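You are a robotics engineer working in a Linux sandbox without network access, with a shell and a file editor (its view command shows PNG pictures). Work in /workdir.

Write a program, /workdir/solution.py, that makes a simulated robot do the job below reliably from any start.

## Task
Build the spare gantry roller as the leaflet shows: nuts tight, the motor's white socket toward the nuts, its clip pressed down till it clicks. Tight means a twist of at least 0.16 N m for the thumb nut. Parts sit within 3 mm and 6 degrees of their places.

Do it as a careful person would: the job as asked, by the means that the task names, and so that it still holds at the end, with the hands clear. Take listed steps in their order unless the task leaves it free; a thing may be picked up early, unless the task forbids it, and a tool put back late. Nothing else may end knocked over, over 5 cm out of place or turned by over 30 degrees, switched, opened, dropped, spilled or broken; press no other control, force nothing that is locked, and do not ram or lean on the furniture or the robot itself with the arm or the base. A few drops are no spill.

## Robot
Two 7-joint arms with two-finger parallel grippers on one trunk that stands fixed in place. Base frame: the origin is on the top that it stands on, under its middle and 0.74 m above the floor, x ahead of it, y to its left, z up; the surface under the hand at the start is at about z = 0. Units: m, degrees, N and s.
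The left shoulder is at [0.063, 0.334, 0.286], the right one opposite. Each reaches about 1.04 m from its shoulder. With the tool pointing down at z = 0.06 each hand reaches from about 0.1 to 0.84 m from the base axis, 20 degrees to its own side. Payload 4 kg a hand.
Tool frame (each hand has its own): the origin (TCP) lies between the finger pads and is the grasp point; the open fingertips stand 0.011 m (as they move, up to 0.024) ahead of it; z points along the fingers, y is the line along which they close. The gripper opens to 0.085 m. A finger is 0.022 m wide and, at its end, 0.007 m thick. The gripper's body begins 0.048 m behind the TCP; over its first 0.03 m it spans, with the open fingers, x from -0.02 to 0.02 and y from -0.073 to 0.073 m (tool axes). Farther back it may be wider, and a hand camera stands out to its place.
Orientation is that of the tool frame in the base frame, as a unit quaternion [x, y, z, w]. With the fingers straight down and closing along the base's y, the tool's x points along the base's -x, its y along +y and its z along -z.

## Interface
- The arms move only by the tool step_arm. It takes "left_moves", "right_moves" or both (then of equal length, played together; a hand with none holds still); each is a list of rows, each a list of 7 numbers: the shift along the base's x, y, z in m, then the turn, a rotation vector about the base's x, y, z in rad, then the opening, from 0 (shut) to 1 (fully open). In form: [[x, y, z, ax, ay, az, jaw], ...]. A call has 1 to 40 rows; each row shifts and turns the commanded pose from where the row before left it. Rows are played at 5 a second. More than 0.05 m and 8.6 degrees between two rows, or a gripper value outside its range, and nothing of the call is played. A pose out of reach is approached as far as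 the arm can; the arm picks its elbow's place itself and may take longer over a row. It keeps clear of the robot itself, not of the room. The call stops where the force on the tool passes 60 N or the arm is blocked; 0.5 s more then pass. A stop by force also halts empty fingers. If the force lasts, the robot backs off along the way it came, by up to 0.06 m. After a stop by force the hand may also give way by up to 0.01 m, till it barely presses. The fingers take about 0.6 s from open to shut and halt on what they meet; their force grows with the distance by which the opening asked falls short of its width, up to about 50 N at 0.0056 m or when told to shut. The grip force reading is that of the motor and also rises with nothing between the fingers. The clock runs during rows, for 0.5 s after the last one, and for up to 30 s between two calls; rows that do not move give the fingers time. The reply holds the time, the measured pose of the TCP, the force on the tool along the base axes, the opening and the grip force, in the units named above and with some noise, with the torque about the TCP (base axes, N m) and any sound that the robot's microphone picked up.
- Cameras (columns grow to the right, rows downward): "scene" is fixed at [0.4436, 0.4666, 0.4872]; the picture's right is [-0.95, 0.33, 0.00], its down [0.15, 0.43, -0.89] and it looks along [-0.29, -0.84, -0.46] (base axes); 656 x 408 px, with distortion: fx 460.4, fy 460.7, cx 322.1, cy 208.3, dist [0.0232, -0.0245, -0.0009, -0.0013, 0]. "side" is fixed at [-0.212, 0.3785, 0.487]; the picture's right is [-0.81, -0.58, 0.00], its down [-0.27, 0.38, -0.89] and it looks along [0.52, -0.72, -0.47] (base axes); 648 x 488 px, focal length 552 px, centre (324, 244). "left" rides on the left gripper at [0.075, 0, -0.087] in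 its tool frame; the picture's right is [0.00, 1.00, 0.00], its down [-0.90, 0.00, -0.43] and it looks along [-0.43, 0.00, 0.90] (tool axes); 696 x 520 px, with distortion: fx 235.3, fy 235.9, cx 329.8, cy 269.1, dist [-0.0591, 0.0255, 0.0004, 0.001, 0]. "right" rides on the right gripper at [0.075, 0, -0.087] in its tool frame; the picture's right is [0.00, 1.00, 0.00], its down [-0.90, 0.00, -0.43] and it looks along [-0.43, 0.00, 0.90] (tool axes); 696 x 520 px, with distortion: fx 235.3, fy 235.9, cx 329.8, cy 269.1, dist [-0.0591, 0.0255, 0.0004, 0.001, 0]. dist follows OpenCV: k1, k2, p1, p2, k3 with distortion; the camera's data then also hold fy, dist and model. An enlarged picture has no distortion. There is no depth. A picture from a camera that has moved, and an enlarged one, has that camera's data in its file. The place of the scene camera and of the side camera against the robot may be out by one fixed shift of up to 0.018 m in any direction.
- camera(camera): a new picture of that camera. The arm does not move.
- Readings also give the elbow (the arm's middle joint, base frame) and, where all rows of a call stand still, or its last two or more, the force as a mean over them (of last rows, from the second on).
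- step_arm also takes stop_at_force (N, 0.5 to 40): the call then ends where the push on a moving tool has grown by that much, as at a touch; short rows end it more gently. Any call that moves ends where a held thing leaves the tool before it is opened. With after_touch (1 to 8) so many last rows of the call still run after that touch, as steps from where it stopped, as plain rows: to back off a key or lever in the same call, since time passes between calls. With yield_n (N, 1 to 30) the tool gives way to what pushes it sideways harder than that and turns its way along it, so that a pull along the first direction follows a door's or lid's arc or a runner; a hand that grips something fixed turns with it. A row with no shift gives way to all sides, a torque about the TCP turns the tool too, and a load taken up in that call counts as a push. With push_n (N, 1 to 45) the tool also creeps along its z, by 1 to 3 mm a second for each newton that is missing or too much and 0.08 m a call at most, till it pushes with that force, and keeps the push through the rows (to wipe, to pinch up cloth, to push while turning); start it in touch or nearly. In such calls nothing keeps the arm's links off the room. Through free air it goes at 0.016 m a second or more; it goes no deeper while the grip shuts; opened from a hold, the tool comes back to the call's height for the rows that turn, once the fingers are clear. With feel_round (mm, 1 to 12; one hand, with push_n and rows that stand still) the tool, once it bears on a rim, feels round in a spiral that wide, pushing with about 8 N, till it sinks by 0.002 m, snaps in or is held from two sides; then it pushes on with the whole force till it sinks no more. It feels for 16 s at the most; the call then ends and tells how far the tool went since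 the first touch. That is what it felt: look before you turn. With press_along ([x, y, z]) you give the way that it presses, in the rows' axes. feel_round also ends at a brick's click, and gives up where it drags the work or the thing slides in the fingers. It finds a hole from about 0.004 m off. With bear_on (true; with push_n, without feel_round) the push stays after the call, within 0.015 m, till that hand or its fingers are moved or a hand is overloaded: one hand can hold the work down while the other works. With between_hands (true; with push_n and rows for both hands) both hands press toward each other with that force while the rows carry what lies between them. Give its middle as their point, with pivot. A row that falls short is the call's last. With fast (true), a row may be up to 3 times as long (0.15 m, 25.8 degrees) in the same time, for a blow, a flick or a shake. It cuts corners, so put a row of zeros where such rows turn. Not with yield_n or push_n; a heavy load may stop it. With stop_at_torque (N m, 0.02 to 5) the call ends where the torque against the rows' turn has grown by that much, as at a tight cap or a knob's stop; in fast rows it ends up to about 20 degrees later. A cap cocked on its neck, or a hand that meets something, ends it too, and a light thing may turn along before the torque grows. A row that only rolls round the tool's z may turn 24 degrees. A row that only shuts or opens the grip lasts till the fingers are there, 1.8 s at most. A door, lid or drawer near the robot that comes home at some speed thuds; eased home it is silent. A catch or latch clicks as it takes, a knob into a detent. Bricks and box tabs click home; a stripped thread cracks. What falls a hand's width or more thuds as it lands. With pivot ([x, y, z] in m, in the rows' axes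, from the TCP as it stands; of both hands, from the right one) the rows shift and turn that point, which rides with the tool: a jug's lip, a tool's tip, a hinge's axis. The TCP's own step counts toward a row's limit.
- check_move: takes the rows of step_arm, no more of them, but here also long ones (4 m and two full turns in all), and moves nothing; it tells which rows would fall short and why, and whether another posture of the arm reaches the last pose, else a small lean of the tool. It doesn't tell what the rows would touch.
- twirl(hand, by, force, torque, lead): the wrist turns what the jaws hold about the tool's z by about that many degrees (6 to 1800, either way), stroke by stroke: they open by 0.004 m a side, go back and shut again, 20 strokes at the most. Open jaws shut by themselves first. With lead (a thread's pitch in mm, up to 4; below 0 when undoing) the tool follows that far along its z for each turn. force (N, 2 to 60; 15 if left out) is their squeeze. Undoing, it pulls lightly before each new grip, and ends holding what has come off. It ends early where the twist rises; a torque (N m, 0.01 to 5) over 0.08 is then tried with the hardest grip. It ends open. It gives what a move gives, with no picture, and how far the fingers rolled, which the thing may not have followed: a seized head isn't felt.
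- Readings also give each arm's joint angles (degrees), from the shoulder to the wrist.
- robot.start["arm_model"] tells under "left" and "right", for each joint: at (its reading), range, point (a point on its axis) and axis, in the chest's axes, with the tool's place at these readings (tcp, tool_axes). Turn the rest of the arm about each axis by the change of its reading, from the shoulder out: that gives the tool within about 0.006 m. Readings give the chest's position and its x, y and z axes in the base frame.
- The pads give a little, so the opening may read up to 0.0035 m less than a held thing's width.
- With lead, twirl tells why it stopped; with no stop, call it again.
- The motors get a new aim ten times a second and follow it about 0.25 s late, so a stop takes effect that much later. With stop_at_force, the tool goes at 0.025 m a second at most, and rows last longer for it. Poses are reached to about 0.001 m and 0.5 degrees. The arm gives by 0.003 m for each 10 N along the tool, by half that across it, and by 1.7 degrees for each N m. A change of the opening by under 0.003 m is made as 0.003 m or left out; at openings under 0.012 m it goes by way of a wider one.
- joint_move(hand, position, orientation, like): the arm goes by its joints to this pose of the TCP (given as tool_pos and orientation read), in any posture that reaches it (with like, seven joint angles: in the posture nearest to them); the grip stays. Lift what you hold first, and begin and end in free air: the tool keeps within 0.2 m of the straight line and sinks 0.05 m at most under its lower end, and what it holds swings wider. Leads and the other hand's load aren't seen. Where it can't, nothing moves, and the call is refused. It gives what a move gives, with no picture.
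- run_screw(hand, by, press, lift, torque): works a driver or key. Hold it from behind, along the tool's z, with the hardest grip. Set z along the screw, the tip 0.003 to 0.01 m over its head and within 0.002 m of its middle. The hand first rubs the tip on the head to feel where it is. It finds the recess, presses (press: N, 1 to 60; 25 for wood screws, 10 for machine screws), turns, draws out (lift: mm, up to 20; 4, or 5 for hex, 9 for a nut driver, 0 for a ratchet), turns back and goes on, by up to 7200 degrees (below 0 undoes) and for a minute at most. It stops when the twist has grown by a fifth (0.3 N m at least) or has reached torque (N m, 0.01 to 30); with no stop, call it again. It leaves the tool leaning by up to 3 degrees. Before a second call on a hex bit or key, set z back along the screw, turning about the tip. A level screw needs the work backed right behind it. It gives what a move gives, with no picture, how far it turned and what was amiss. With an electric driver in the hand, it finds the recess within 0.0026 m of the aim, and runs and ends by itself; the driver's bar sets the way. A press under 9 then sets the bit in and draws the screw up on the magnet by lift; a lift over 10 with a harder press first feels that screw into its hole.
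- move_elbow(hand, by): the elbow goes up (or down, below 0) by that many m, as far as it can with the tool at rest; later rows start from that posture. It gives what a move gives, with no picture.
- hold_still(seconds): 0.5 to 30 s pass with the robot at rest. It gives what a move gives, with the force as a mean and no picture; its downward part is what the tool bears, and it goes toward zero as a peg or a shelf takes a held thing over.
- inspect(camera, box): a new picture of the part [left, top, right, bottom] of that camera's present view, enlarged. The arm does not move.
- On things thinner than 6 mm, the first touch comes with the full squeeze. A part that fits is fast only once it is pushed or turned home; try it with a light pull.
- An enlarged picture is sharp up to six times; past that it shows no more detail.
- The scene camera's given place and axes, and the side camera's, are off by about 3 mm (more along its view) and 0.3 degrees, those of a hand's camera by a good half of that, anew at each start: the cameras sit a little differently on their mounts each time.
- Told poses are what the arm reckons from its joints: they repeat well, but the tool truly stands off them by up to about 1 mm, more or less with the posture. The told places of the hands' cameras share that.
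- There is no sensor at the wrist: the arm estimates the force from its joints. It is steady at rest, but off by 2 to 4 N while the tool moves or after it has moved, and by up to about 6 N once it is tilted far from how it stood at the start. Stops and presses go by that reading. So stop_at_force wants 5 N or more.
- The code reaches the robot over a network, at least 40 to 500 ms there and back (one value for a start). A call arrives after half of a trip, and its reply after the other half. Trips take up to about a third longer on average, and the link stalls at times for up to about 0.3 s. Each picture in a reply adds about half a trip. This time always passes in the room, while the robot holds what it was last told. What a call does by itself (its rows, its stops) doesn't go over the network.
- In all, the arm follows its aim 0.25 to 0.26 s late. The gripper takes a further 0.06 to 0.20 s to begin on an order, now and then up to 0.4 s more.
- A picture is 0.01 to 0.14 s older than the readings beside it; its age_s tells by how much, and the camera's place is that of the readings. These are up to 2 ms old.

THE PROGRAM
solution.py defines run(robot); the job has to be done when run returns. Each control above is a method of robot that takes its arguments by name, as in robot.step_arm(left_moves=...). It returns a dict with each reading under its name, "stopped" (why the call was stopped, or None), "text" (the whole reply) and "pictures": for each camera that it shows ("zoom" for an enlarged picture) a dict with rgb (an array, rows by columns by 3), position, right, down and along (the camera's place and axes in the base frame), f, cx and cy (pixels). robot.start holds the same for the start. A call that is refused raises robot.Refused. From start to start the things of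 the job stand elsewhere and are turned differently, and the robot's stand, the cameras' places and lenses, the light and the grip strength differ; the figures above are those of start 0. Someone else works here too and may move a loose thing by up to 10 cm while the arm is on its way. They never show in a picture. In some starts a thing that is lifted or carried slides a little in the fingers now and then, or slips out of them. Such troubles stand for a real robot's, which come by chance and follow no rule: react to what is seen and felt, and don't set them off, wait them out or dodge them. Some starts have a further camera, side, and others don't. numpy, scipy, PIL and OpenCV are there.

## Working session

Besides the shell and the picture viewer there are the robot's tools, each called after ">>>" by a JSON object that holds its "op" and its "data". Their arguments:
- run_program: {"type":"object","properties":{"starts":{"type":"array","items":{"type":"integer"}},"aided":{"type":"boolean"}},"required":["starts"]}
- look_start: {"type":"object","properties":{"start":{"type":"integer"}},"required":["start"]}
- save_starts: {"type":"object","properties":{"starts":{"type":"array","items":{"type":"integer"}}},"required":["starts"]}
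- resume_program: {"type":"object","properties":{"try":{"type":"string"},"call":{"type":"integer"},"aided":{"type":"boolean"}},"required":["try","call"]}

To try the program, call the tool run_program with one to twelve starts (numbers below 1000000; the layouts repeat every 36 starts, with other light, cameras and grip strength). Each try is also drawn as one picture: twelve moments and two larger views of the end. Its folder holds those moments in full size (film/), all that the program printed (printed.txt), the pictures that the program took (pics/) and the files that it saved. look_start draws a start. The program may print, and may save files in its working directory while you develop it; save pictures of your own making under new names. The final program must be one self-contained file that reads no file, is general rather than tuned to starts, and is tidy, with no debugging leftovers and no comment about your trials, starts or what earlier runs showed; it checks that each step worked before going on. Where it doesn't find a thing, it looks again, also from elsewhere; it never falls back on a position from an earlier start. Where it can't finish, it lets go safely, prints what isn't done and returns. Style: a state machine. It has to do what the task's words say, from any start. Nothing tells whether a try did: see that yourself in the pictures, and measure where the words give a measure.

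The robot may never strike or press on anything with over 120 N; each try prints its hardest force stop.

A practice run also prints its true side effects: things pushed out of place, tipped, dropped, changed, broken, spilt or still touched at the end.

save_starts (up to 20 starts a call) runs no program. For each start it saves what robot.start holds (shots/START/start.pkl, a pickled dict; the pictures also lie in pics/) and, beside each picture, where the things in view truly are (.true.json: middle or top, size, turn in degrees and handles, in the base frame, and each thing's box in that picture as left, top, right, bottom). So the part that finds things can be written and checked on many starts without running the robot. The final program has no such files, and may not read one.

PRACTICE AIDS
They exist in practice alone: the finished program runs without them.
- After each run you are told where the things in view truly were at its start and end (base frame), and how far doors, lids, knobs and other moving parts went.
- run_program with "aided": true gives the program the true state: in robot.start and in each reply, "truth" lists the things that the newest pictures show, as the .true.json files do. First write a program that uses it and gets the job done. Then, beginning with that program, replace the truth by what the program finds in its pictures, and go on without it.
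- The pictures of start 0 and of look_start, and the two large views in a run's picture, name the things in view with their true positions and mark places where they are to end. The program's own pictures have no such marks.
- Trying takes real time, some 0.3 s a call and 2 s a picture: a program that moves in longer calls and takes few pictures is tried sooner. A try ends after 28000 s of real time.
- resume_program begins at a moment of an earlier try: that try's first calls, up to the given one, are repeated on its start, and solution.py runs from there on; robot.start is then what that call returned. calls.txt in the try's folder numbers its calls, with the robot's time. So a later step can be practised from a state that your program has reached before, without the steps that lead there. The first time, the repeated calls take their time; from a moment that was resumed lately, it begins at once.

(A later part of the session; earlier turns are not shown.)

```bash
@dataclass(eq=False)
class Grip:
    pose: np.ndarray    # the tool in the part's frame
    width: float
    opening: float      # the gap on the way in and out
    pitch: float
    cost: float
    drop: float         # how far over its seat a ring is let go, where the fingers reach below it


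def grip(width, tips, yaw=0, pitch=0, cost=0.0, spare=12, drop=0):
    """The fingertips' middle is at tips (mm); the tool leans by pitch about the closing line."""
    pose = turn("z", yaw) @ shift(*np.array(tips) * MM) @ turn("y", pitch) @ POINT_DOWN @ shift(z=-fingertip(width * MM))
    return Grip(pose, width * MM, (width + spare) * MM, pitch, cost, drop * MM)


def leaning_grips(width, lowest, yaws=(0,), pitches=(0, 15, 30, 45), spare=12):
    """Grips that bring the fingers' lowest corner down to one height, close to the part's axis."""
    grips = []
    for yaw, pitch in itertools.product(yaws, sorted({*pitches, *(-pitch for pitch in pitches)})):
        sine, cosine = np.sin(pitch * DEG), np.cos(pitch * DEG)
        x = np.sign(pitch) * (np.interp(abs(pitch), (15, 45), (5, 1.5)) - 11 * abs(cosine))
        grips.append(grip(width, (x, 0, lowest + np.sign(cosine) * 11 * abs(sine)), yaw, pitch, spare=spare))
    return grips


def rolled_ring_grips(radius, half_height):
    """Grips at 45 degrees for a ring that lies on its side."""
    x = min(radius - 9.3, 4)
    z = x - half_height + 0.5
    return [grip(2 * radius, (-side * x, 0, z), 0, side * 45, 10, drop=max(9.5 - half_height - z, 0)) for side in (1, -1)]


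GRIPS = {
    SPACER: leaning_grips(16, -3.3) + rolled_ring_grips(8, 3.5),
    IDLER: leaning_grips(18, -4.5) + rolled_ring_grips(9, 6),
    WHEEL: leaning_grips(33.8, -5.5) + rolled_ring_grips(16.9, 7),
    NUT: [grip(28, (0, 0, 4))] + leaning_grips(28, -5, pitches=(15, 30, 45)) + leaning_grips(28, 7, pitches=(135,)),
    PLATE: leaning_grips(8, 2, (0, 180), spare=16),
    MOTOR: [grip(41.8, (0, 0, 21 if abs(pitch) < 90 else 27), yaw, pitch, spare=20)
            for yaw in (0, 180) for pitch in (0, 15, -15, 30, -30, 45, -45, 90, -90, 135, -135)]
    + [grip(41.8, (np.sign(pitch) * 10, 0, 20), yaw, pitch, 5, 24) for yaw in (90, 270) for pitch in (45, -45)],
    CLIP: [grip(49.3, (0, 0, 38), 0, pitch, spare=14) for pitch in (0, 45, -45)]
    + [grip(49.3, (-np.sign(pitch) * depth, 0, 36), 0, pitch, spare=14) for pitch, depth in ((90, 6), (-90, 6), (65, 3), (-65, 3))],
}


def seats(places, height):
    return [shift(x * MM, y * MM, height * MM) for x, y in places]


STEPS = [
    (IDLER, seats(PINS, 37)),
    (SPACER, seats(BOLTS, 21)),
    (WHEEL, seats(BOLTS, 33)),
    (SPACER, seats(BOLTS, 45)),
    (PLATE, seats([(0, 0)], PLATE_TOP)),
    (NUT, seats(BOLTS, PLATE_TOP + 9)),
    (MOTOR, seats([(SEAT_X, 0)], PLATE_TOP)),
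    (CLIP, seats([(SEAT_X, 0)], PLATE_TOP)),
]


def twins(shape, pose):
    """The poses in which the part looks and works just the same."""
    if shape in ROUND and is_upright(pose):
        return [pose @ turn("z", yaw) for yaw in range(0, 360, 15)]
    turned = [pose, pose @ turn("z", 180)] if shape in (*ROUND, CLIP) else [pose]
    return turned + [twin @ ON_HEAD for twin in turned if shape in (WHEEL, IDLER, SPACER)]


def lowest_point(shape, pose):
    return min(solid.corners[:, 2].min() for solid in shape.placed(pose))


def lean_of(tool):
    return np.arccos(np.clip(-tool[2, 2], -1, 1)) / DEG


@dataclass
class Plan:
    part: Part
    hand: Hand
    grip: Grip
    pick: Reach
    place: Reach
    cost: float
    to_seat: bool


class Tactics:
    """Works out which hand takes a part in which grip, so that it can also be set down.

    One of these serves for one decision, since it remembers what it has worked out.
    """

    def __init__(self, planner, hand_costs):
        self.room, self.planner, self.hand_costs = planner.room, planner, hand_costs
        self.known_tools, self.known_reaches = {}, {}

    def tools(self, part, pose, hold, rise, slanting):
        """(cost, tool, hover) for each way that the fingers can get at the part in this pose."""
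        clearance = self.room.gauge(part)
        balls = np.vstack([gripper(round(gap / MM))[1][::2] for gap in (hold.opening, hold.width)] + [WRIST_BALLS])
        found = []
        for tool in (twin @ hold.pose for twin in twins(part.shape, pose)):
            if lean_of(tool) < STEEPEST:
                hovers = [(0, shift(z=rise) @ tool)] + [(2, tool @ shift(z=-rise))] * bool(slanting and lean_of(tool) > 8)
                cost, hover = min(((extra + self.planner.hand_cost(clearance, tool, hover, balls), hover)
                                   for extra, hover in hovers), key=lambda option: option[0])
                cost += sum(15 for failed in part.tried if (abs(step_between(failed, tool)) < leeway(15, 15, 12, 25)).all())
                found.append((cost, tool, hover))
        return [option for option in found if np.isfinite(option[0])]

    def reaches(self, hand, part, pose, hold, picking):
        """The ways in which a hand can take the part from a pose, or bring it there."""
        on_jig = norm((pose - self.room.jig)[:2, 3]) < 0.09
        key = (part, pose.tobytes(), hold, picking)
        if key not in self.known_tools:
            top = max([BOLT_TIP * MM] + [solid.corners[:, 2].max() for solid in self.room.seated_things()])
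            if on_jig and not picking:
                pose = shift(z=hold.drop) @ pose
            rise = top + 0.02 - lowest_point(part.shape, pose) if on_jig else 0.075
            self.known_tools[key] = self.tools(part, pose, hold, rise, not on_jig)
        if (hand, key) not in self.known_reaches:
            found = [self.planner.reach(hand, self.room.gauge(part), tool, hover, cost) for cost, tool, hover in self.known_tools[key]]
            self.known_reaches[hand, key] = [reach for reach in found if reach]
        return self.known_reaches[hand, key]

    def transfer(self, part, start, goal, grips, to_seat):
        """The cheapest plan that takes the part from start (None: it is in the hand) to goal, or None."""
        ranked = []
        for hold in grips:
            leans = [min(lean_of(twin @ hold.pose) for twin in twins(part.shape, pose)) for pose in (start, goal) if pose is not None]
            if max(leans) < STEEPEST:
                ranked += [(hold.cost + 0.15 * sum(leans) + cost, hand, hold) for hand, cost in self.hand_costs.items()]
        best, bound = None, np.inf
        for base, hand, hold in sorted(ranked, key=lambda option: option[0]):
            if base > bound:
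                break
            picks = [Reach(hand.pose, hand.pose, hand.joints, 0)] if start is None else self.reaches(hand, part, start, hold, True)
            for pick, place in itertools.product(picks, self.reaches(hand, part, goal, hold, False) if picks else ()):
                moving = 0.6 * travel_time(hand.joints, pick.joints) + 0.6 * travel_time(pick.joints, place.joints)
                cost = base + pick.cost + place.cost + moving
                if best is None or cost < best.cost:
                    best, bound = Plan(part, hand, hold, pick, place, cost, to_seat), cost - min(place.cost, 10) - 3
        return best

    def direct(self, part, start, seat):
        """A nut goes to its bolt only in the upright grip, in which it can be turned."""
        return self.transfer(part, start, seat, GRIPS[part.shape][:1 if part.shape is NUT else None], True)

    def free_spots(self, part):
        """A few bare places on the bench, near the jig and near the part."""
        cells = carry(self.room.jig, grid((-0.12, -0.36), (0.16, 0.3), 0.02)).reshape(-1, 3)
        free = self.room.gauge(part, cap=0.09)(cells[:, None] + (0, 0, 0.008), np.zeros(1))
        costs = norm(cells - part.pose[:3, 3]) + norm(cells - self.room.jig[:3, 3]) - 12 * free
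        costs[free < norm(part.shape.rims[:, :2]).max() + 0.015] = np.inf
        spots = []
        while len(spots) < 3 and np.isfinite(costs.min()):
            spots.append(cells[costs.argmin()])
            costs[norm(cells - spots[-1]) < 0.12] = np.inf
        return spots

    def detour(self, part, start, seat, grips):
        """A plan that puts the part down where it is easier to take to its seat, or None."""
        shape, stations = part.shape, []
        rests = RESTS[shape] + [rest for rest in FALLEN[shape] if part.pose[2, 2] < -0.5 < rest[2, 2]]
        for spot, rest in itertools.product(self.free_spots(part), rests):
            for yaw in headings(shape, rest, 45):
                pose = shift(*spot) @ turn("z", yaw) @ rest
                onward = self.direct(part, pose, seat)
                if onward or rest[2, 2] > part.pose[2, 2] + 0.5:
                    stations.append((onward.cost if onward else 80, pose))
        plans = []
        for cost, pose in sorted(stations, key=lambda station: station[0]):
            plan = self.transfer(part, start, pose, grips, False)
            if plan:
                plan.cost += cost + 15
                plans.append(plan)
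            if len(plans) == 4:
                break
        return min(plans, key=lambda plan: plan.cost, default=None)

    def choose(self, parts, seat):
        """The plan for the first of the parts that is easy to take, else the best there is, or None."""
        plans = []
        for part in parts:
            plans += filter(None, [self.direct(part, part.pose, seat)])
            if plans and plans[-1].cost - plans[-1].place.cost < 12:
                break
        if min((plan.cost for plan in plans), default=np.inf) > 55:
            plans += filter(None, (self.detour(part, part.pose, seat, GRIPS[part.shape]) for part in parts[:3]))
        return min(plans, key=lambda plan: plan.cost, default=None)
E
sed -i 's/^STEEPEST = .*/STEEPEST = 52    # degrees that the tool may lean from upright/' src/e_planning.py
cat > src/h_lookout.py <<'E'


# ---------------------------------------------------------------- looking with the hands' cameras

class Lookout:
    """Takes the cameras to where they are needed, and keeps the room's list of parts up to date."""

    def __init__(self, planner):
        self.room, self.planner, self.hands = planner.room, planner, planner.hands
        self.overviews = []

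    def picture(self, hand, points=None, window=None):
        idle = self.planner.other(hand)
        window = window if points is None else hand.window(points)
        return hand.picture(window, self.room.tall_things() + idle.arm.solids(idle.joints))

    def close_look(self, hand, shape, pose, margin):
        corners = np.vstack([solid.corners for solid in shape.placed(pose)])
        return self.picture(hand, (corners[:, None] + margin * STAR).reshape(-1, 3))

    def cheapest(self, options, tries=12):
        """Of (cost, hand, pose) options for a look, the best that an arm can take up."""
        clearance, balls, found = self.room.gauge(), gripper(85)[1], []
        for cost, hand, pose in sorted(options, key=lambda option: option[0]):
            if clearance(carry(pose, balls[None, :, :3]), balls[:, 3])[0] > 0.02:
                reach = self.planner.reach(hand, clearance, pose, pose, cost + self.planner.dice.uniform(0, 1))
                if reach:
                    found.append((reach.cost + travel_time(hand.joints, reach.joints), hand, reach))
            if len(found) == tries:
                break
        if not found:
            raise Trouble("no place to look from")
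        return min(found, key=lambda option: option[0])[1:]

    def take_up(self, hand, gap=FULL_GAP):
        """Makes the hand the working one."""
        self.planner.working = hand
        if not hand.calibrated:
            self.calibrate(hand)
        if abs(hand.gap - gap) > 0.003:
            hand.set_gap(gap)

    def calibrate(self, hand):
        """Finds how the hand's camera really sits, from looks at the jig with the wrist turned."""
        corners = carry(self.room.jig, raised(rectangle(-0.092, 0.096, -0.095, 0.095), 0.012))
        seated = self.room.seated_things()
        sightings, used = [], []
        for height in (0.2, 0.17, 0.2, 0.24, 0.17):
            poses = [self.room.jig @ shift(z=height) @ turn("z", yaw) @ POINT_DOWN for yaw in range(0, 360, 20)]
            fresh = [pose for pose in poses if all(pose[:3, 0] @ before < 0.55 for before in used)]
            reach = self.cheapest([(0 if any(pose is each for each in fresh) else 30, hand, pose) for pose in poses], 18)[1]
            self.planner.travel(hand, reach)
            used.append(reach.tool[:3, 0])
            hand.settle()
            view = self.picture(hand, corners)
            guess = search([view], JIG, [self.room.jig], 0.025, 1.5 * MM, seated)[0][1]
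            found = fit([view], JIG, guess, leeway(5, 5, 0.5, 2), (4, 2.5, 1.5, 1, 0.6), seated)
            if found.score > 0.4:
                sightings.append((view.told, inverse(view.pose) @ found.pose))
            if len(sightings) == 3:
                break
        else:
            raise Trouble(f"the {hand.name} camera does not make out the jig")

        def unpack(values):
            return nudged(np.eye(4), values[:6]), shift(*values[6:8]) @ self.room.jig @ turn("z", values[8] / DEG)

        def misfit(values):
            mount, jig = unpack(values)
            errors = [step_between(jig, told @ mount @ seen) / leeway(0.3, 0.3, 0.1, 0.1) for told, seen in sightings]
            return np.concatenate([*errors, values[:6] / leeway(3, 3, 0.25, 0.25)])

        hand.mount, self.room.jig = unpack(least_squares(misfit, np.zeros(9), x_scale=MM).x)
        hand.calibrated = True

    def bench_cells(self, spacing):
        cells = carry(self.room.jig, grid(*WORK_AREA, spacing)).reshape(-1, 3)
        return cells[distance_to(self.room.tall_things() + self.room.walls, cells + (0, 0, 0.005), 0.02) > 0.005]

    def station(self, cells, weights, height):
        """The hand and the reach from which the camera shows most of the weighted cells."""
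        options, tall = [], self.room.tall_things()
        for place in carry(self.room.jig, grid((-0.2, -0.42), (0.21, 0.43), 0.1)).reshape(-1, 3):
            for yaw in range(0, 360, 45):
                pose = shift(*place[:2], height) @ turn("z", yaw) @ POINT_DOWN
                view = self.hands[0].viewpoint(pose)
                view.blockers = [solid.moved(pose) for solid in gripper(85)[0][4:7] + gripper(85)[0][-4:]]
                options.append((weights[overlooks(view, cells, tall)].sum(), pose))
        most = max(gain for gain, _ in options)
        return self.cheapest([(40 * (1 - gain / most) + self.planner.change_cost(hand), hand, pose)
                              for gain, pose in options for hand in self.hands], 30)

    def look_around(self, cells, weights, shapes, height=0.35, fallen=False):
        """Looks for parts from one more place, and lowers the weights of the cells that it has seen."""
        hand, reach = self.station(cells, weights, height)
        self.take_up(hand)
        self.planner.travel(hand, reach)
        whole = self.picture(hand)
        learn_bench(whole, self.room.jig)
        hand.first_view.bench = whole.bench
        self.overviews.append(whole)
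        half = whole.size / 6
        middles = np.stack(np.meshgrid(*np.linspace(half, whole.size - half, 13).T), -1).reshape(-1, 2)
        covers = (abs(whole.project(cells) - middles[:, None]) < 0.85 * half).all(2) & overlooks(whole, cells)
        least_gain = 0.3 * (covers @ weights).max()
        plate_on = any(part.seated and part.shape is PLATE for part in self.room.parts)
        for _ in range(4):
            best = (covers @ weights).argmax()
            if covers[best] @ weights <= least_gain:
                break
            view = self.picture(hand, window=np.r_[middles[best] - half, middles[best] + half])
            self.overviews.append(view)
            for level in [0, 0.014, PLATE_TOP * MM][:1 + fallen * (1 + plate_on)]:
                for part in recognise(view, shapes, self.room, fallen, level):
                    self.room.parts = merged(self.room.parts, part)
            weights[covers[best]] *= 0.1

    def locate(self, hand, part):
        """A loose part's fit from close by; it may lie higher than was thought, or lean."""
        view = self.close_look(hand, part.shape, part.pose, 0.012)
        blockers = self.room.small_things(part)
        found = pin_down(view, part.shape, part.pose, 0.008, blockers)
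        if found.support < 0.65 or lowest_point(part.shape, part.pose) > 0.004:
            other = loose_fit(view, part.shape, found.pose, blockers, (-5, 0, 5, 12), np.vstack([(0, 0), circle(18, count=5)]))
            if other.score > found.score + 0.05 and lowest_point(part.shape, other.pose) > -2 * MM:
                found = other
        if part.shape in ROUND:
            found.pose = despun(found.pose, part.pose)
        return found

    def in_fingers(self, hand, shape, in_hand):
        """The held part's fit in the tool's frame; it may have slid or turned between the pads."""
        view = self.close_look(hand, shape, hand.pose @ in_hand, 0.008)
        tool = view.told @ inverse(hand.camera)
        spins = [turn("z", yaw) for yaw in (headings(NUT, np.eye(4), 9) if shape is NUT else [0])]
        found = best_of(fit([view], shape, tool @ in_hand @ spin, leeway(1, 0.5, 0.8, 6 if shape is NUT else 1.5),
                            (1.5, 1, 0.6, 0.4)) for spin in spins)
        slides = [shift(x * MM, 0, z * MM) @ shift(z=0.015) @ turn("y", lean) @ shift(z=-0.015)
                  for x, z, lean in itertools.product((-4, 0, 4), (-2, 2, 6), (-8, 0, 8))]
        settled = inverse(tool) @ found.pose
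        other = best_of(fit([view], shape, tool @ slide @ settled, leeway(4, 4, 6, 8), (3, 2, 1.2)) for slide in slides)
        other = fit([view], shape, other.pose, leeway(3, 3, 4, 4), (1.2, 0.8, 0.6, 0.4))
        if other.support > found.support + 0.06:
            found = other
        found.pose = inverse(tool) @ found.pose
        if shape in ROUND:
            found.pose = despun(found.pose, in_hand)
        return found

    def seat_from(self, hand, shape, seat, held):
        """The seat's pose as the hand's camera has it, over the part that it holds."""
        view = self.picture(hand, carry(self.room.jig, raised(rectangle(-0.08, 0.08, -0.08, 0.08), 0.03)))
        jig = fit([view], JIG, self.room.jig, leeway(1.5, 0.4, 0.1, 0.3), (2.5, 1.5, 1, 0.6), self.room.seated_things() + held)
        return (jig.pose if jig.support > 0.4 else self.room.jig) @ seat

    def on_seat(self, hand, part, seat):
        """Whether a picture shows the part sitting on the seat."""
        view = self.close_look(hand, part.shape, seat, 0.01)
        blockers = self.room.small_things(part)
        found = best_of(fit([view], part.shape, seat @ turn("z", yaw), leeway(1, 2, 1, 6 if part.shape is NUT else 1),
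                            (2, 1, 0.6, 0.4), blockers) for yaw in (headings(NUT, seat, 9) if part.shape is NUT else [0]))
        return found.support > 0.4 and (abs(step_between(seat, found.pose)) < leeway(2.5, 2.5, 5, 360)).all()
E
cat > src/i_job.py <<'E'


# ---------------------------------------------------------------- the job

PATIENCE = 12       # setbacks with one part before the job is given up
NUT_TWIST = 0.25    # N m; tight is 0.16


class Job:
    """The state machine. Each state is a method that returns the next one."""

    def __init__(self, robot):
        self.link = Link(robot)
        self.hands = [Hand(name, self.link) for name in HANDS]
        self.room = Room()
        self.planner = Planner(self.room, self.hands)
        self.lookout = Lookout(self.planner)
        self.todo = [(shape, seat) for shape, places in STEPS for seat in places]
        self.surveyed, self.setbacks = False, 0
        self.plan = None
        self.in_hand = None     # the held part's pose in the tool's frame
        self.goal = None        # the pose in which it is to be let go
        self.last_seen = None   # where a part was before it went missing

    def work(self, state):
        while state:
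            try:
                state = state()
            except Trouble as trouble:
                print(f"{state.__name__}: {trouble}")
                self.setbacks += 1
                state = self.recover if self.setbacks <= PATIENCE else self.give_up

    # -- what the states need to know

    @property
    def hand(self):
        return self.planner.working

    @property
    def seat(self):
        return self.room.jig @ self.todo[0][1]

    def wanted(self, shape):
        return sum(each is shape for each, _ in self.todo)

    def loose(self, shape):
        parts = [part for part in self.room.parts if part.shape is shape and not part.seated]
        return sorted(parts, key=lambda part: -part.score)[:self.wanted(shape)]

    def missing(self):
        return [shape for shape in STOCK if len(self.loose(shape)) < self.wanted(shape)]

    def holding(self):
        hand = self.hand
        return (self.in_hand is not None and hand.gap > hand.jaw * FULL_GAP + 0.5 * MM
                and abs(hand.gap - self.plan.grip.width) < 4 * MM)

    def lose(self, part):
        self.room.parts = [other for other in self.room.parts if other is not part]
        self.last_seen = part.pose[:3, 3]

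    def entry(self):
        """How far over its goal the held part first has to fit."""
        shape = self.plan.part.shape
        if not self.plan.to_seat:
            return 0.005
        lip = {IDLER: PIN_TIP, MOTOR: PLATE_TOP + 37, CLIP: PLATE_TOP + 48}.get(shape, BOLT_TIP)
        return lip * MM - lowest_point(shape, self.goal) - (0.056 if shape is MOTOR else 0)

    def withdraw(self, reach, rise=0.0):
        """Takes the hand straight back as far as the reach's hover, or higher."""
        hand, way = self.hand, reach.hover[:3, 3] - reach.tool[:3, 3]
        share = (reach.hover[2, 3] - hand.order[2, 3]) / way[2]
        if share > 0:
            hover = shift(*share * way) @ hand.order
            hand.move((shift(*0.08 * share * way) @ hand.order, 0.003), (hover, 0.02), (shift(z=rise) @ hover, 0.025))

    # -- finding

    def orient(self):
        """Finds the jig, the leaflet and the walls before an arm comes down."""
        room = self.room
        near = [hand.first_view for hand in self.hands]
        fixed = [View(picture) for name, picture in self.link.robot.start["pictures"].items() if name not in HANDS]
        room.jig = find_jig(near + fixed)
        for step in ((-0.06, 0.1, 0.05), (0, -0.2, 0), (-0.08, 0.1, 0.05)):
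            if room.jig is None:
                for hand in self.hands[::1 if step[1] > 0 else -1]:
                    hand.move((shift(*step) @ hand.order, 0.025))
                near = [hand.picture() for hand in self.hands]
                room.jig = find_jig(near)
        if room.jig is None:
            return self.give_up
        for view, hand in zip(near, self.hands):
            learn_bench(view, room.jig)
            hand.first_view.bench = view.bench
        room.furniture = [find_leaflet(near, room.jig), NEXT_WORKPLACE.moved(room.jig)]
        for view in near:
            view.blockers += room.furniture
        room.walls = find_walls(near, room.jig)
        return self.survey

    def survey(self):
        """Lists the parts on the bench and maps what else stands there."""
        cells = self.lookout.bench_cells(0.03)
        weights = np.exp(-((carry(inverse(self.room.jig), cells)[:, :2] / (0.4, 0.6)) ** 2).sum(1))
        for station in range(7):
            if station < 3 or self.missing():
                self.lookout.look_around(cells, weights, STOCK, fallen=station > 4)
        self.room.clutter = map_clutter(self.lookout.overviews, self.room)
        self.surveyed = True
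        return self.choose

    def seek(self):
        """Looks for a missing part: first around where it was, then farther and farther off."""
        cells = self.lookout.bench_cells(0.02)
        middle = self.room.jig[:3, 3] if self.last_seen is None else self.last_seen
        spread = norm((cells - middle)[:, :2])
        weights = np.exp(-(spread / 0.12) ** 2) + 0.02 * np.exp(-spread / 0.3)
        shapes = [shape for shape in STOCK if self.wanted(shape)]
        self.last_seen = None
        for station in range(7):
            self.lookout.look_around(cells, weights, shapes, 0.25 if station < 2 else 0.33, fallen=True)
            if self.todo[0][0] not in self.missing():
                return self.choose
        raise Trouble(f"a {self.todo[0][0].name} is not to be seen")

    # -- fetching

    def choose(self):
        if not self.todo:
            return self.finish
        self.plan = None
        parts = self.loose(self.todo[0][0])
        if not parts or self.last_seen is not None:
            return self.seek
        parts.sort(key=lambda part: norm(part.pose[:3, 3] - self.hand.pose[:3, 3]) + len(part.tried))
        tactics = Tactics(self.planner, {hand: self.planner.change_cost(hand) for hand in self.hands})
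        self.plan = tactics.choose(parts, self.seat)
        if self.plan is None:
            self.lose(parts[0])
            raise Trouble(f"no way to take a {parts[0].shape.name}")
        return self.approach

    def approach(self):
        plan, part = self.plan, self.plan.part
        self.lookout.take_up(plan.hand, plan.grip.opening)
        part.tried.append(plan.pick.tool)
        self.planner.travel(plan.hand, plan.pick, later=[plan.place.joints])
        found = self.lookout.locate(plan.hand, part)
        if found.score < 0.42:
            self.lose(part)
            raise Trouble(f"the {part.shape.name} is not where it was")
        change, correction = step_between(part.pose, found.pose), found.pose @ inverse(part.pose)
        part.pose = found.pose
        if (abs(change) > leeway(6, 6, 6, 8)).any():
            part.tried.pop()
            self.setbacks += 0.5
            return self.choose if self.setbacks <= PATIENCE else self.give_up
        plan.pick.tool, plan.pick.hover = correction @ plan.pick.tool, correction @ plan.pick.hover
        return self.pick

    def pick(self):
        plan, hand = self.plan, self.hand
        tool, hover = plan.pick.tool, plan.pick.hover
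        try:
            if hand.feel((shift(*0.7 * (hover - tool)[:3, 3]) @ tool, 0.005), (tool, 0.005), force=8):
                raise Trouble("the fingers met something")
            self.in_hand = inverse(plan.grip.pose)
            hand.set_gap(plan.grip.width - 0.004 if plan.part.shape is CLIP else 0)
            if not self.holding():
                self.in_hand = None
                hand.set_gap(plan.grip.opening)
                self.lose(plan.part)
                raise Trouble(f"the fingers did not get the {plan.part.shape.name}")
        finally:
            self.withdraw(plan.pick, 0.015)
        return self.bring

    def bring(self):
        plan = self.plan
        plan.part.tried.append(plan.place.tool)
        self.planner.travel(self.hand, plan.place, plan.part, self.in_hand)
        return self.aim

    # -- seating

    def aim(self):
        """Measures the part in the fingers and its seat with one camera from one place."""
        plan, hand, shape = self.plan, self.hand, self.plan.part.shape
        held = self.lookout.in_fingers(hand, shape, self.in_hand)
        if held.support > 0.35:
            self.in_hand = held.pose
        self.goal = plan.place.tool @ inverse(plan.grip.pose)
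        if plan.to_seat:
            seat = self.lookout.seat_from(hand, shape, self.todo[0][1], shape.placed(hand.pose @ self.in_hand))
            self.goal = seat @ inverse(self.seat) @ self.goal
        return self.insert

    def insert(self):
        plan, hand, shape = self.plan, self.hand, self.plan.part.shape
        tool, entry = self.goal @ inverse(self.in_hand), self.entry()
        height = hand.order[2, 3] - tool[2, 3]
        legs = [(max(height - 0.004, entry + 0.008), 5), (entry + 0.002, 5), (entry - 0.003, 2)]
        legs += [(0.003, 5)] * bool(entry > 0.008) + [(-0.001, 2)]
        hand.feel(*((shift(z=rise) @ tool, pace * MM) for rise, pace in legs))
        if shape is NUT and plan.to_seat:
            return self.tighten
        allowed = {PLATE: 0.0025, MOTOR: 0.0025, CLIP: 0.012}.get(shape, max(entry - 0.006, 0.0025))
        if plan.to_seat and hand.pose[2, 3] - tool[2, 3] > allowed:
            hand.check(hand.play(hand.still(3), push_n=8, feel_round=3, press_along=[0, 0, -1]))
        if hand.pose[2, 3] - tool[2, 3] > (allowed if plan.to_seat else 0.006):
            raise Trouble(f"the {shape.name} does not go down")
        return self.release

    def tighten(self):
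        hand = self.hand
        for _ in range(4):
            reply = self.link.call("twirl", hand=hand.name, by=720, lead=1.25, torque=NUT_TWIST, force=15)
            hand.order, hand.jaw = hand.pose, hand.gap / FULL_GAP
            self.lookout.close_look(hand, NUT, self.goal, 0.01)
            if reply["stopped"]:
                break
        return self.release

    def release(self):
        plan, hand = self.plan, self.hand
        self.in_hand, plan.part.pose = None, self.goal
        hand.set_gap(plan.grip.opening)
        self.withdraw(plan.place, 0.02)
        if not plan.to_seat:
            plan.part.tried.clear()
            self.setbacks += 1
            return self.choose if self.setbacks <= PATIENCE else self.give_up
        return self.press if plan.part.shape is CLIP else self.verify

    def press(self):
        """Presses the clip home with the shut fingertips."""
        plan, hand = self.plan, self.hand
        self.lookout.close_look(hand, CLIP, self.goal, 0.01)
        hand.set_gap(0)
        top = shift(*self.goal[:3, 3]) @ shift(z=0.0522 + fingertip(0))
        tools = [top @ turn("z", yaw) @ POINT_DOWN for yaw in range(0, 360, 30)]
        reaches = [self.planner.reach(hand, self.room.gauge(), tool, shift(z=0.035) @ tool) for tool in tools]
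        reach = min(filter(None, reaches), key=lambda each: each.cost + travel_time(hand.joints, each.joints))
        self.planner.travel(hand, reach)
        hand.feel((reach.tool, 0.003))
        for force in (15, 25, 35, 45):
            reply = hand.play(hand.still(8), push_n=force)
            if "click" in reply["text"]:
                break
        self.withdraw(reach, 0.02)
        hand.set_gap(FULL_GAP)
        return self.verify

    def verify(self):
        part = self.plan.part
        if not self.lookout.on_seat(self.hand, part, self.seat):
            self.lose(part)
            raise Trouble(f"the {part.shape.name} is not on its seat")
        part.pose, part.seated = self.seat, True
        self.todo.pop(0)
        self.setbacks = 0
        return self.choose

    # -- setbacks and endings

    def recover(self):
        """Gets the hand clear, and goes on from what it still holds."""
        plan, hand = self.plan, self.hand
        if not self.surveyed:
            return self.orient if self.room.jig is None else self.survey
        if self.in_hand is None:
            return self.choose
        at_seat = plan.to_seat and norm((hand.pose @ self.in_hand - self.seat)[:2, 3]) < 0.01
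        if not self.holding():
            plan.part.pose, self.in_hand = hand.pose @ self.in_hand, None
            self.withdraw(plan.place if at_seat else plan.pick, 0.02)
            hand.set_gap(plan.grip.opening)
            if at_seat:
                return self.verify
            self.lose(plan.part)
            return self.seek
        if norm((hand.pose - plan.place.tool)[:2, 3]) < 0.03:
            self.withdraw(plan.place)
        tactics = Tactics(self.planner, {hand: 0})
        onward = tactics.transfer(plan.part, None, self.seat, [plan.grip], True) if plan.to_seat else None
        if onward is None or self.setbacks % 4 > 2:
            onward = tactics.detour(plan.part, None, self.seat, [plan.grip]) or onward
        self.plan = onward or plan
        return self.bring

    def finish(self):
        with contextlib.suppress(Trouble):
            self.hand.move((shift(z=0.05) @ self.hand.order, 0.02))
        print("The gantry roller is built.")

    def give_up(self):
        """Lowers whatever is held until it rests, lets go, and tells what is left to do."""
        hand = self.hand
        with contextlib.suppress(Trouble):
            if self.holding():
                start = hand.order
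                hand.feel((shift(z=-lowest_point(self.plan.part.shape, start @ self.in_hand)) @ start, 0.005))
                hand.set_gap(self.plan.grip.opening)
                hand.move((start, 0.02))
        print("Not done:", ", ".join(shape.name for shape, _ in self.todo))


def run(robot):
    job = Job(robot)
    job.work(job.orient)
E
rm src/h_job.py
python - <<'E'
def edit(p, *pairs):
    s=open(p).read()
    for a,b in pairs:
        assert a in s, (p,a)
        s=s.replace(a,b)
    open(p,'w').write(s)
edit('/workdir/src/e_planning.py', ('''        self.dice = np.random.default_rng(0)
''','''        self.dice = np.random.default_rng(0)
        self.working = hands[1]
'''), ('''    def hand_cost(self''','''    def change_cost(self, hand):
        return 6 * (hand is not self.working) + 10 * (not hand.calibrated)

    def hand_cost(self'''))
edit('/workdir/src/f_bench.py', ('''def bench_shows(''','''def overlooks(view, points, blockers=()):
    """Which points the view sees steeply enough for parts to be recognised there."""
    return (norm((points - view.eye)[:, :2]) < 0.8 * view.eye[2]) & sees(view, points, blockers)


def bench_shows('''), ('''    headings = [shift(0.35)''','''    poses = [shift(0.35)'''), ('search(views, JIG, headings,','search(views, JIG, poses,'), ('''    headings = [jig @''','''    poses = [jig @'''), ('search(views, LEAFLET, headings,','search(views, LEAFLET, poses,'))
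edit('/workdir/src/i_job.py', ('''        lip = {IDLER: PIN_TIP, MOTOR: PLATE_TOP + 37, CLIP: PLATE_TOP + 48}.get(shape, BOLT_TIP)
        return lip * MM - lowest_point(shape, self.goal) - (0.056 if shape is MOTOR else 0)
''','''        if shape in (MOTOR, CLIP):
            return 0.0092 if shape is MOTOR else 0.048
        return (PIN_TIP if shape is IDLER else BOLT_TIP) * MM - lowest_point(shape, self.goal)
'''))
p='/workdir/dev/hooks.py'; s=open(p).read()
s=s.replace("say('REFUSED', control, e);","say('REFUSED', e, k.get('position'), np.round(k.get('like', 0)));")
s=s.replace("for v in job.overviews","for v in job.lookout.overviews").replace("job.overviews = []","job.lookout.overviews = []")
s=s.replace("if l.strip() and not l.startswith(('time_s', 'left_', 'right_', 'chest'))]","if l.strip() and not l.startswith(('time_s', 'left_', 'right_', 'chest', 'stopped')) and (control == 'twirl' or 'joints allow' not in l)]")
s=s.replace("line += ' STOP:' + str(r['stopped'])","line += ' STOP:' + (str(r['stopped'])[:19] + ' touch' if 'as much as was asked' in r['stopped'] and control == 'step_arm' else str(r['stopped']))")
a=s.index('def _wrap(name):'); b=s.index('_run = run')
s=s[:a]+'''_U = [1e3, 1e3, 1e3, 57.3, 57.3, 57.3]
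def _d(a, b): return (step_between(a, b) * _U).round(1)
def _f(f): return 'sup%.2f col%.2f seen%.2f' % (f.support, f.colour, f.seen)
def _wrap(cls, name):
    f = getattr(cls, name)
    def g(self, *a, **k):
        if cls is Job:
            say('==', name)
            if name in _CHECKPOINTS: _save(self, name)
        before = a[1].pose if name == 'locate' else None
        try: r = f(self, *a, **k)
        except Trouble as e:
            if cls is Job: say('TROUBLE in', name, ':', e)
            raise
        if name == 'calibrate': say('mount', _d(np.eye(4), a[0].mount), 'jig', xyy(self.room.jig))
        if name in ('choose', 'recover') and self.plan and r in (self.approach, self.bring):
            p = self.plan; say('plan', p.part.shape.name, xyy(p.part.pose), p.hand.name, 'pitch', p.grip.pitch, 'cost %.1f pick %.1f place %.1f' % (p.cost, p.pick.cost, p.place.cost), p.pick.joints.round(), p.place.joints.round(), '' if p.to_seat else 'ASIDE %s' % xyy(p.place.tool @ inverse(p.grip.pose)))
        if name == 'locate': say('locate', a[1].shape.name, xyy(r.pose), _d(before, r.pose), _f(r))
        if name == 'in_fingers': say('held', a[1].name, _d(a[2], r.pose), _f(r), 'loose sup%.2f' % _FITS[-1][4])
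        if name == 'seat_from': say('seat', _d(self.room.jig @ a[2], r), 'sup%.2f seen%.2f' % (_FITS[-1][4], _FITS[-1][6]))
        if name == 'on_seat':
            b = max([x for x in _FITS[-4:] if x[0] == _FITS[-1][0]], key=lambda x: x[4]); say('on_seat', a[1].shape.name, r, _d(a[2], b[3]), np.round(b[4:], 2))
        if name == 'insert': say('inserted', _d(self.goal @ inverse(self.in_hand), self.hand.pose), 'entry %.1f' % (self.entry() * 1e3))
        if name in ('survey', 'seek'):
            say('parts', '; '.join('%s %d,%d,%d/%d %.2f' % (p.shape.name, *xyy(p.pose)[:3], xyy(p.pose)[4], p.score) for p in self.room.parts if not p.seated))
        return r
    g.__name__ = name
    setattr(cls, name, g)
for _n in 'orient survey seek choose approach pick bring aim insert tighten release press verify recover finish give_up'.split():
    if hasattr(Job, _n): _wrap(Job, _n)
for _n in 'calibrate locate in_fingers seat_from on_seat'.split(): _wrap(Lookout, _n)
'''+s[b:]
s=s.replace("print(_tb.format_exc()[-600:])","print('CRASH', _tb.format_exc()[-150:])")
open(p,'w').write(s)
E
cat > dev/t6.py <<'E'
"""offline planning of the whole job from a run's survey: python dev/t6.py RUN"""
from replay import *; from fake import Fake
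r=Run(sys.argv[1]); j=Job(Fake(r.start)); n=[n for n in sorted(r.files) if len(r.d['views'][n]['parts'])>=17][0]; room=r.room(n); j.room.__dict__.update(room.__dict__)
while j.todo:
    t=time.time()
    try: j.choose()
    except Trouble as e: print(e); j.todo.pop(0); j.last_seen=None; continue
    p=j.plan; t1=time.time(); j.planner.working=p.hand; p.hand.calibrated=True; n=len(j.link.robot.log)
    j.link.readings[p.hand.name+'_finger_gap']=p.grip.opening
    j.planner.travel(p.hand,p.pick,later=[p.place.joints]); p.pick.hover=shift(z=0.015)@p.pick.hover; p.hand.swing(p.pick.hover,p.hand.arm.solve(p.pick.joints[None],p.pick.hover)[0][0]); j.link.robot.log.append('|')
    j.planner.travel(p.hand,p.place,p.part,inverse(p.grip.pose)); up=shift(z=0.02)@p.place.hover; p.hand.swing(up,p.hand.arm.solve(p.place.joints[None],up)[0][0])
    print(p.part.shape.name,xyy(p.part.pose)[:2],p.hand.name,p.grip.pitch,'%.1f %.1f %.1f'%(p.cost,p.pick.cost,p.place.cost),p.place.joints.round(),'cpu %.1f %.1f'%(t1-t,time.time()-t1),''.join(l[0][0] for l in j.link.robot.log[n:]),'' if p.to_seat else xyy(p.place.tool@inverse(p.grip.pose)))
    p.part.pose=p.place.tool@inverse(p.grip.pose)
    if p.to_seat: j.todo.pop(0); p.part.seated=True
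E
./build.sh && python dev/t6.py 009
```

```text
2142 solution.py
idler [362.5, 109.6] right 0 20.6 2.4 3.9 [ 52.  27.  -0. 112.   0.  41.  68.] cpu 2.4 0.1 lrr|rrr 
idler [109.8, 250.9] right -15 19.6 5.0 4.0 [ 59.  28.  -3. 114.  22.  45.  57.] cpu 1.6 0.2 rrr|rrr 
spacer [390.8, -124.3] right 0 9.2 0.2 6.9 [ 57.  28.  -0. 110.   0.  41.  93.] cpu 0.5 0.0 rr|rr 
spacer [188.8, 63.7] right 0 10.8 1.9 6.9 [ 49.  22.  -0. 123.   0.  36.  41.] cpu 0.5 0.0 rr|rr 
spacer [408.7, 100.4] right 0 14.1 2.1 6.9 [ 60.  22.  -0. 122.   0.  36.  45.] cpu 0.7 0.1 rrr|rrr 
wheel [288.0, 125.8] right 0 8.8 3.8 1.4 [ 57.  28.  -0. 111.   0.  41.  48.] cpu 4.3 0.0 rr|rr 
wheel [385.1, 284.1] right 0 7.6 0.1 1.4 [ 49.  22.  -0. 123.   0.  35.  26.] cpu 4.0 0.1 rr|lrr 
wheel [101.3, 18.3] right -30 17.6 4.1 1.3 [ 37.  27.   5. 125. -47.  45. -39.] cpu 2.4 0.0 rr|rr 
spacer [235.2, 186.8] right 0 21.1 3.2 13.5 [  57.   28.   -0.  110.    0.   41. -132.] cpu 2.2 0.0 rr|rr 
spacer [339.8, 220.3] right 0 19.4 1.6 13.5 [  49.   22.   -0.  123.    0.   36. -154.] cpu 1.9 0.0 rr|rr 
spacer [277.3, 284.1] right 0 19.0 0.3 13.5 [  60.   22.   -0.  122.    0.   36. -150.] cpu 1.7 0.0 rr|rr 
plate [297.8, -187.9] right -15 40.2 30.9 0.1 [ 45.  30.   1. 107. -13.  55. -36.] cpu 0.2 0.0 rr|rr 
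nut [500.3, -319.9] right 0 9.9 5.2 1.0 [  57.   26.   -0.  109.    0.   44. -117.] cpu 1.0 2.9 rrr|rrr 
nut [452.4, -431.1] right 0 6.1 0.1 1.0 [ 49.  19.  -0. 121.   0.  40.  11.] cpu 1.0 0.1 rrr|rr 
nut [230.9, -313.5] left 0 23.6 0.1 1.4 [ 65.  25.  -0. 111.   0.  44. 130.] cpu 0.5 0.2 rlll|ll 
motor [334.0, -342.5] right 0 16.9 2.8 0.2 [ 48.  22.  -0. 107.   0.  51. 132.] cpu 0.3 0.1 lrr|rr 
clip [119.4, -92.0] left -90 68.2 6.9 2.5 [ 42.  62. -74.  92.  62.  75. -36.] cpu 1.2 0.2 rll|lll [160.3, -190.7, 9.9, 61.1, 90.0]
clip [160.3, -190.7] right -45 34.6 2.7 5.2 [ 83.  22.  -1. 131.  70.  49.  38.] cpu 0.1 0.3 llrrr|rrr 
```

```bash
cd /workdir && wc -l src/*.py dev/hooks.py && cat build.sh resume.sh
```

```text
   158 src/a_geometry.py
   269 src/b_shapes.py
   242 src/c_vision.py
   266 src/d_arms.py
   221 src/e_planning.py
   191 src/f_bench.py
   198 src/g_grips.py
   162 src/h_lookout.py
   314 src/i_job.py
   121 dev/hooks.py
  2142 total
#!/bin/bash
cd /workdir
if [ "$1" = final ]; then cat src/[a-z]_*.py > solution.py; else cat src/[a-z]_*.py dev/hooks.py $1 > solution.py; fi
python -m py_compile solution.py && wc -l solution.py
#!/bin/bash
# ./resume.sh RUN CALL [extra.py]: builds a solution that goes on from that checkpoint
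cd /workdir
f=$(ls runs/$1*/cp_$2_*.z | head -1); echo $f
python - "$f" > dev/_resume.py <<'X'
import sys, base64
print("\n_BLOB = %r" % base64.b64encode(open(sys.argv[1],'rb').read()))
print("""
def _run(robot):
    import base64
    job, state = _load(base64.b64decode(_BLOB), robot)
    _go(job, state)
def _go(job, state):
    if hasattr(job, 'work'): return job.work(getattr(job, state))
    state = getattr(job, state)
    while state: state = state()
""")
X
cat $3 /dev/null >> dev/_resume.py
./build.sh dev/_resume.py
```

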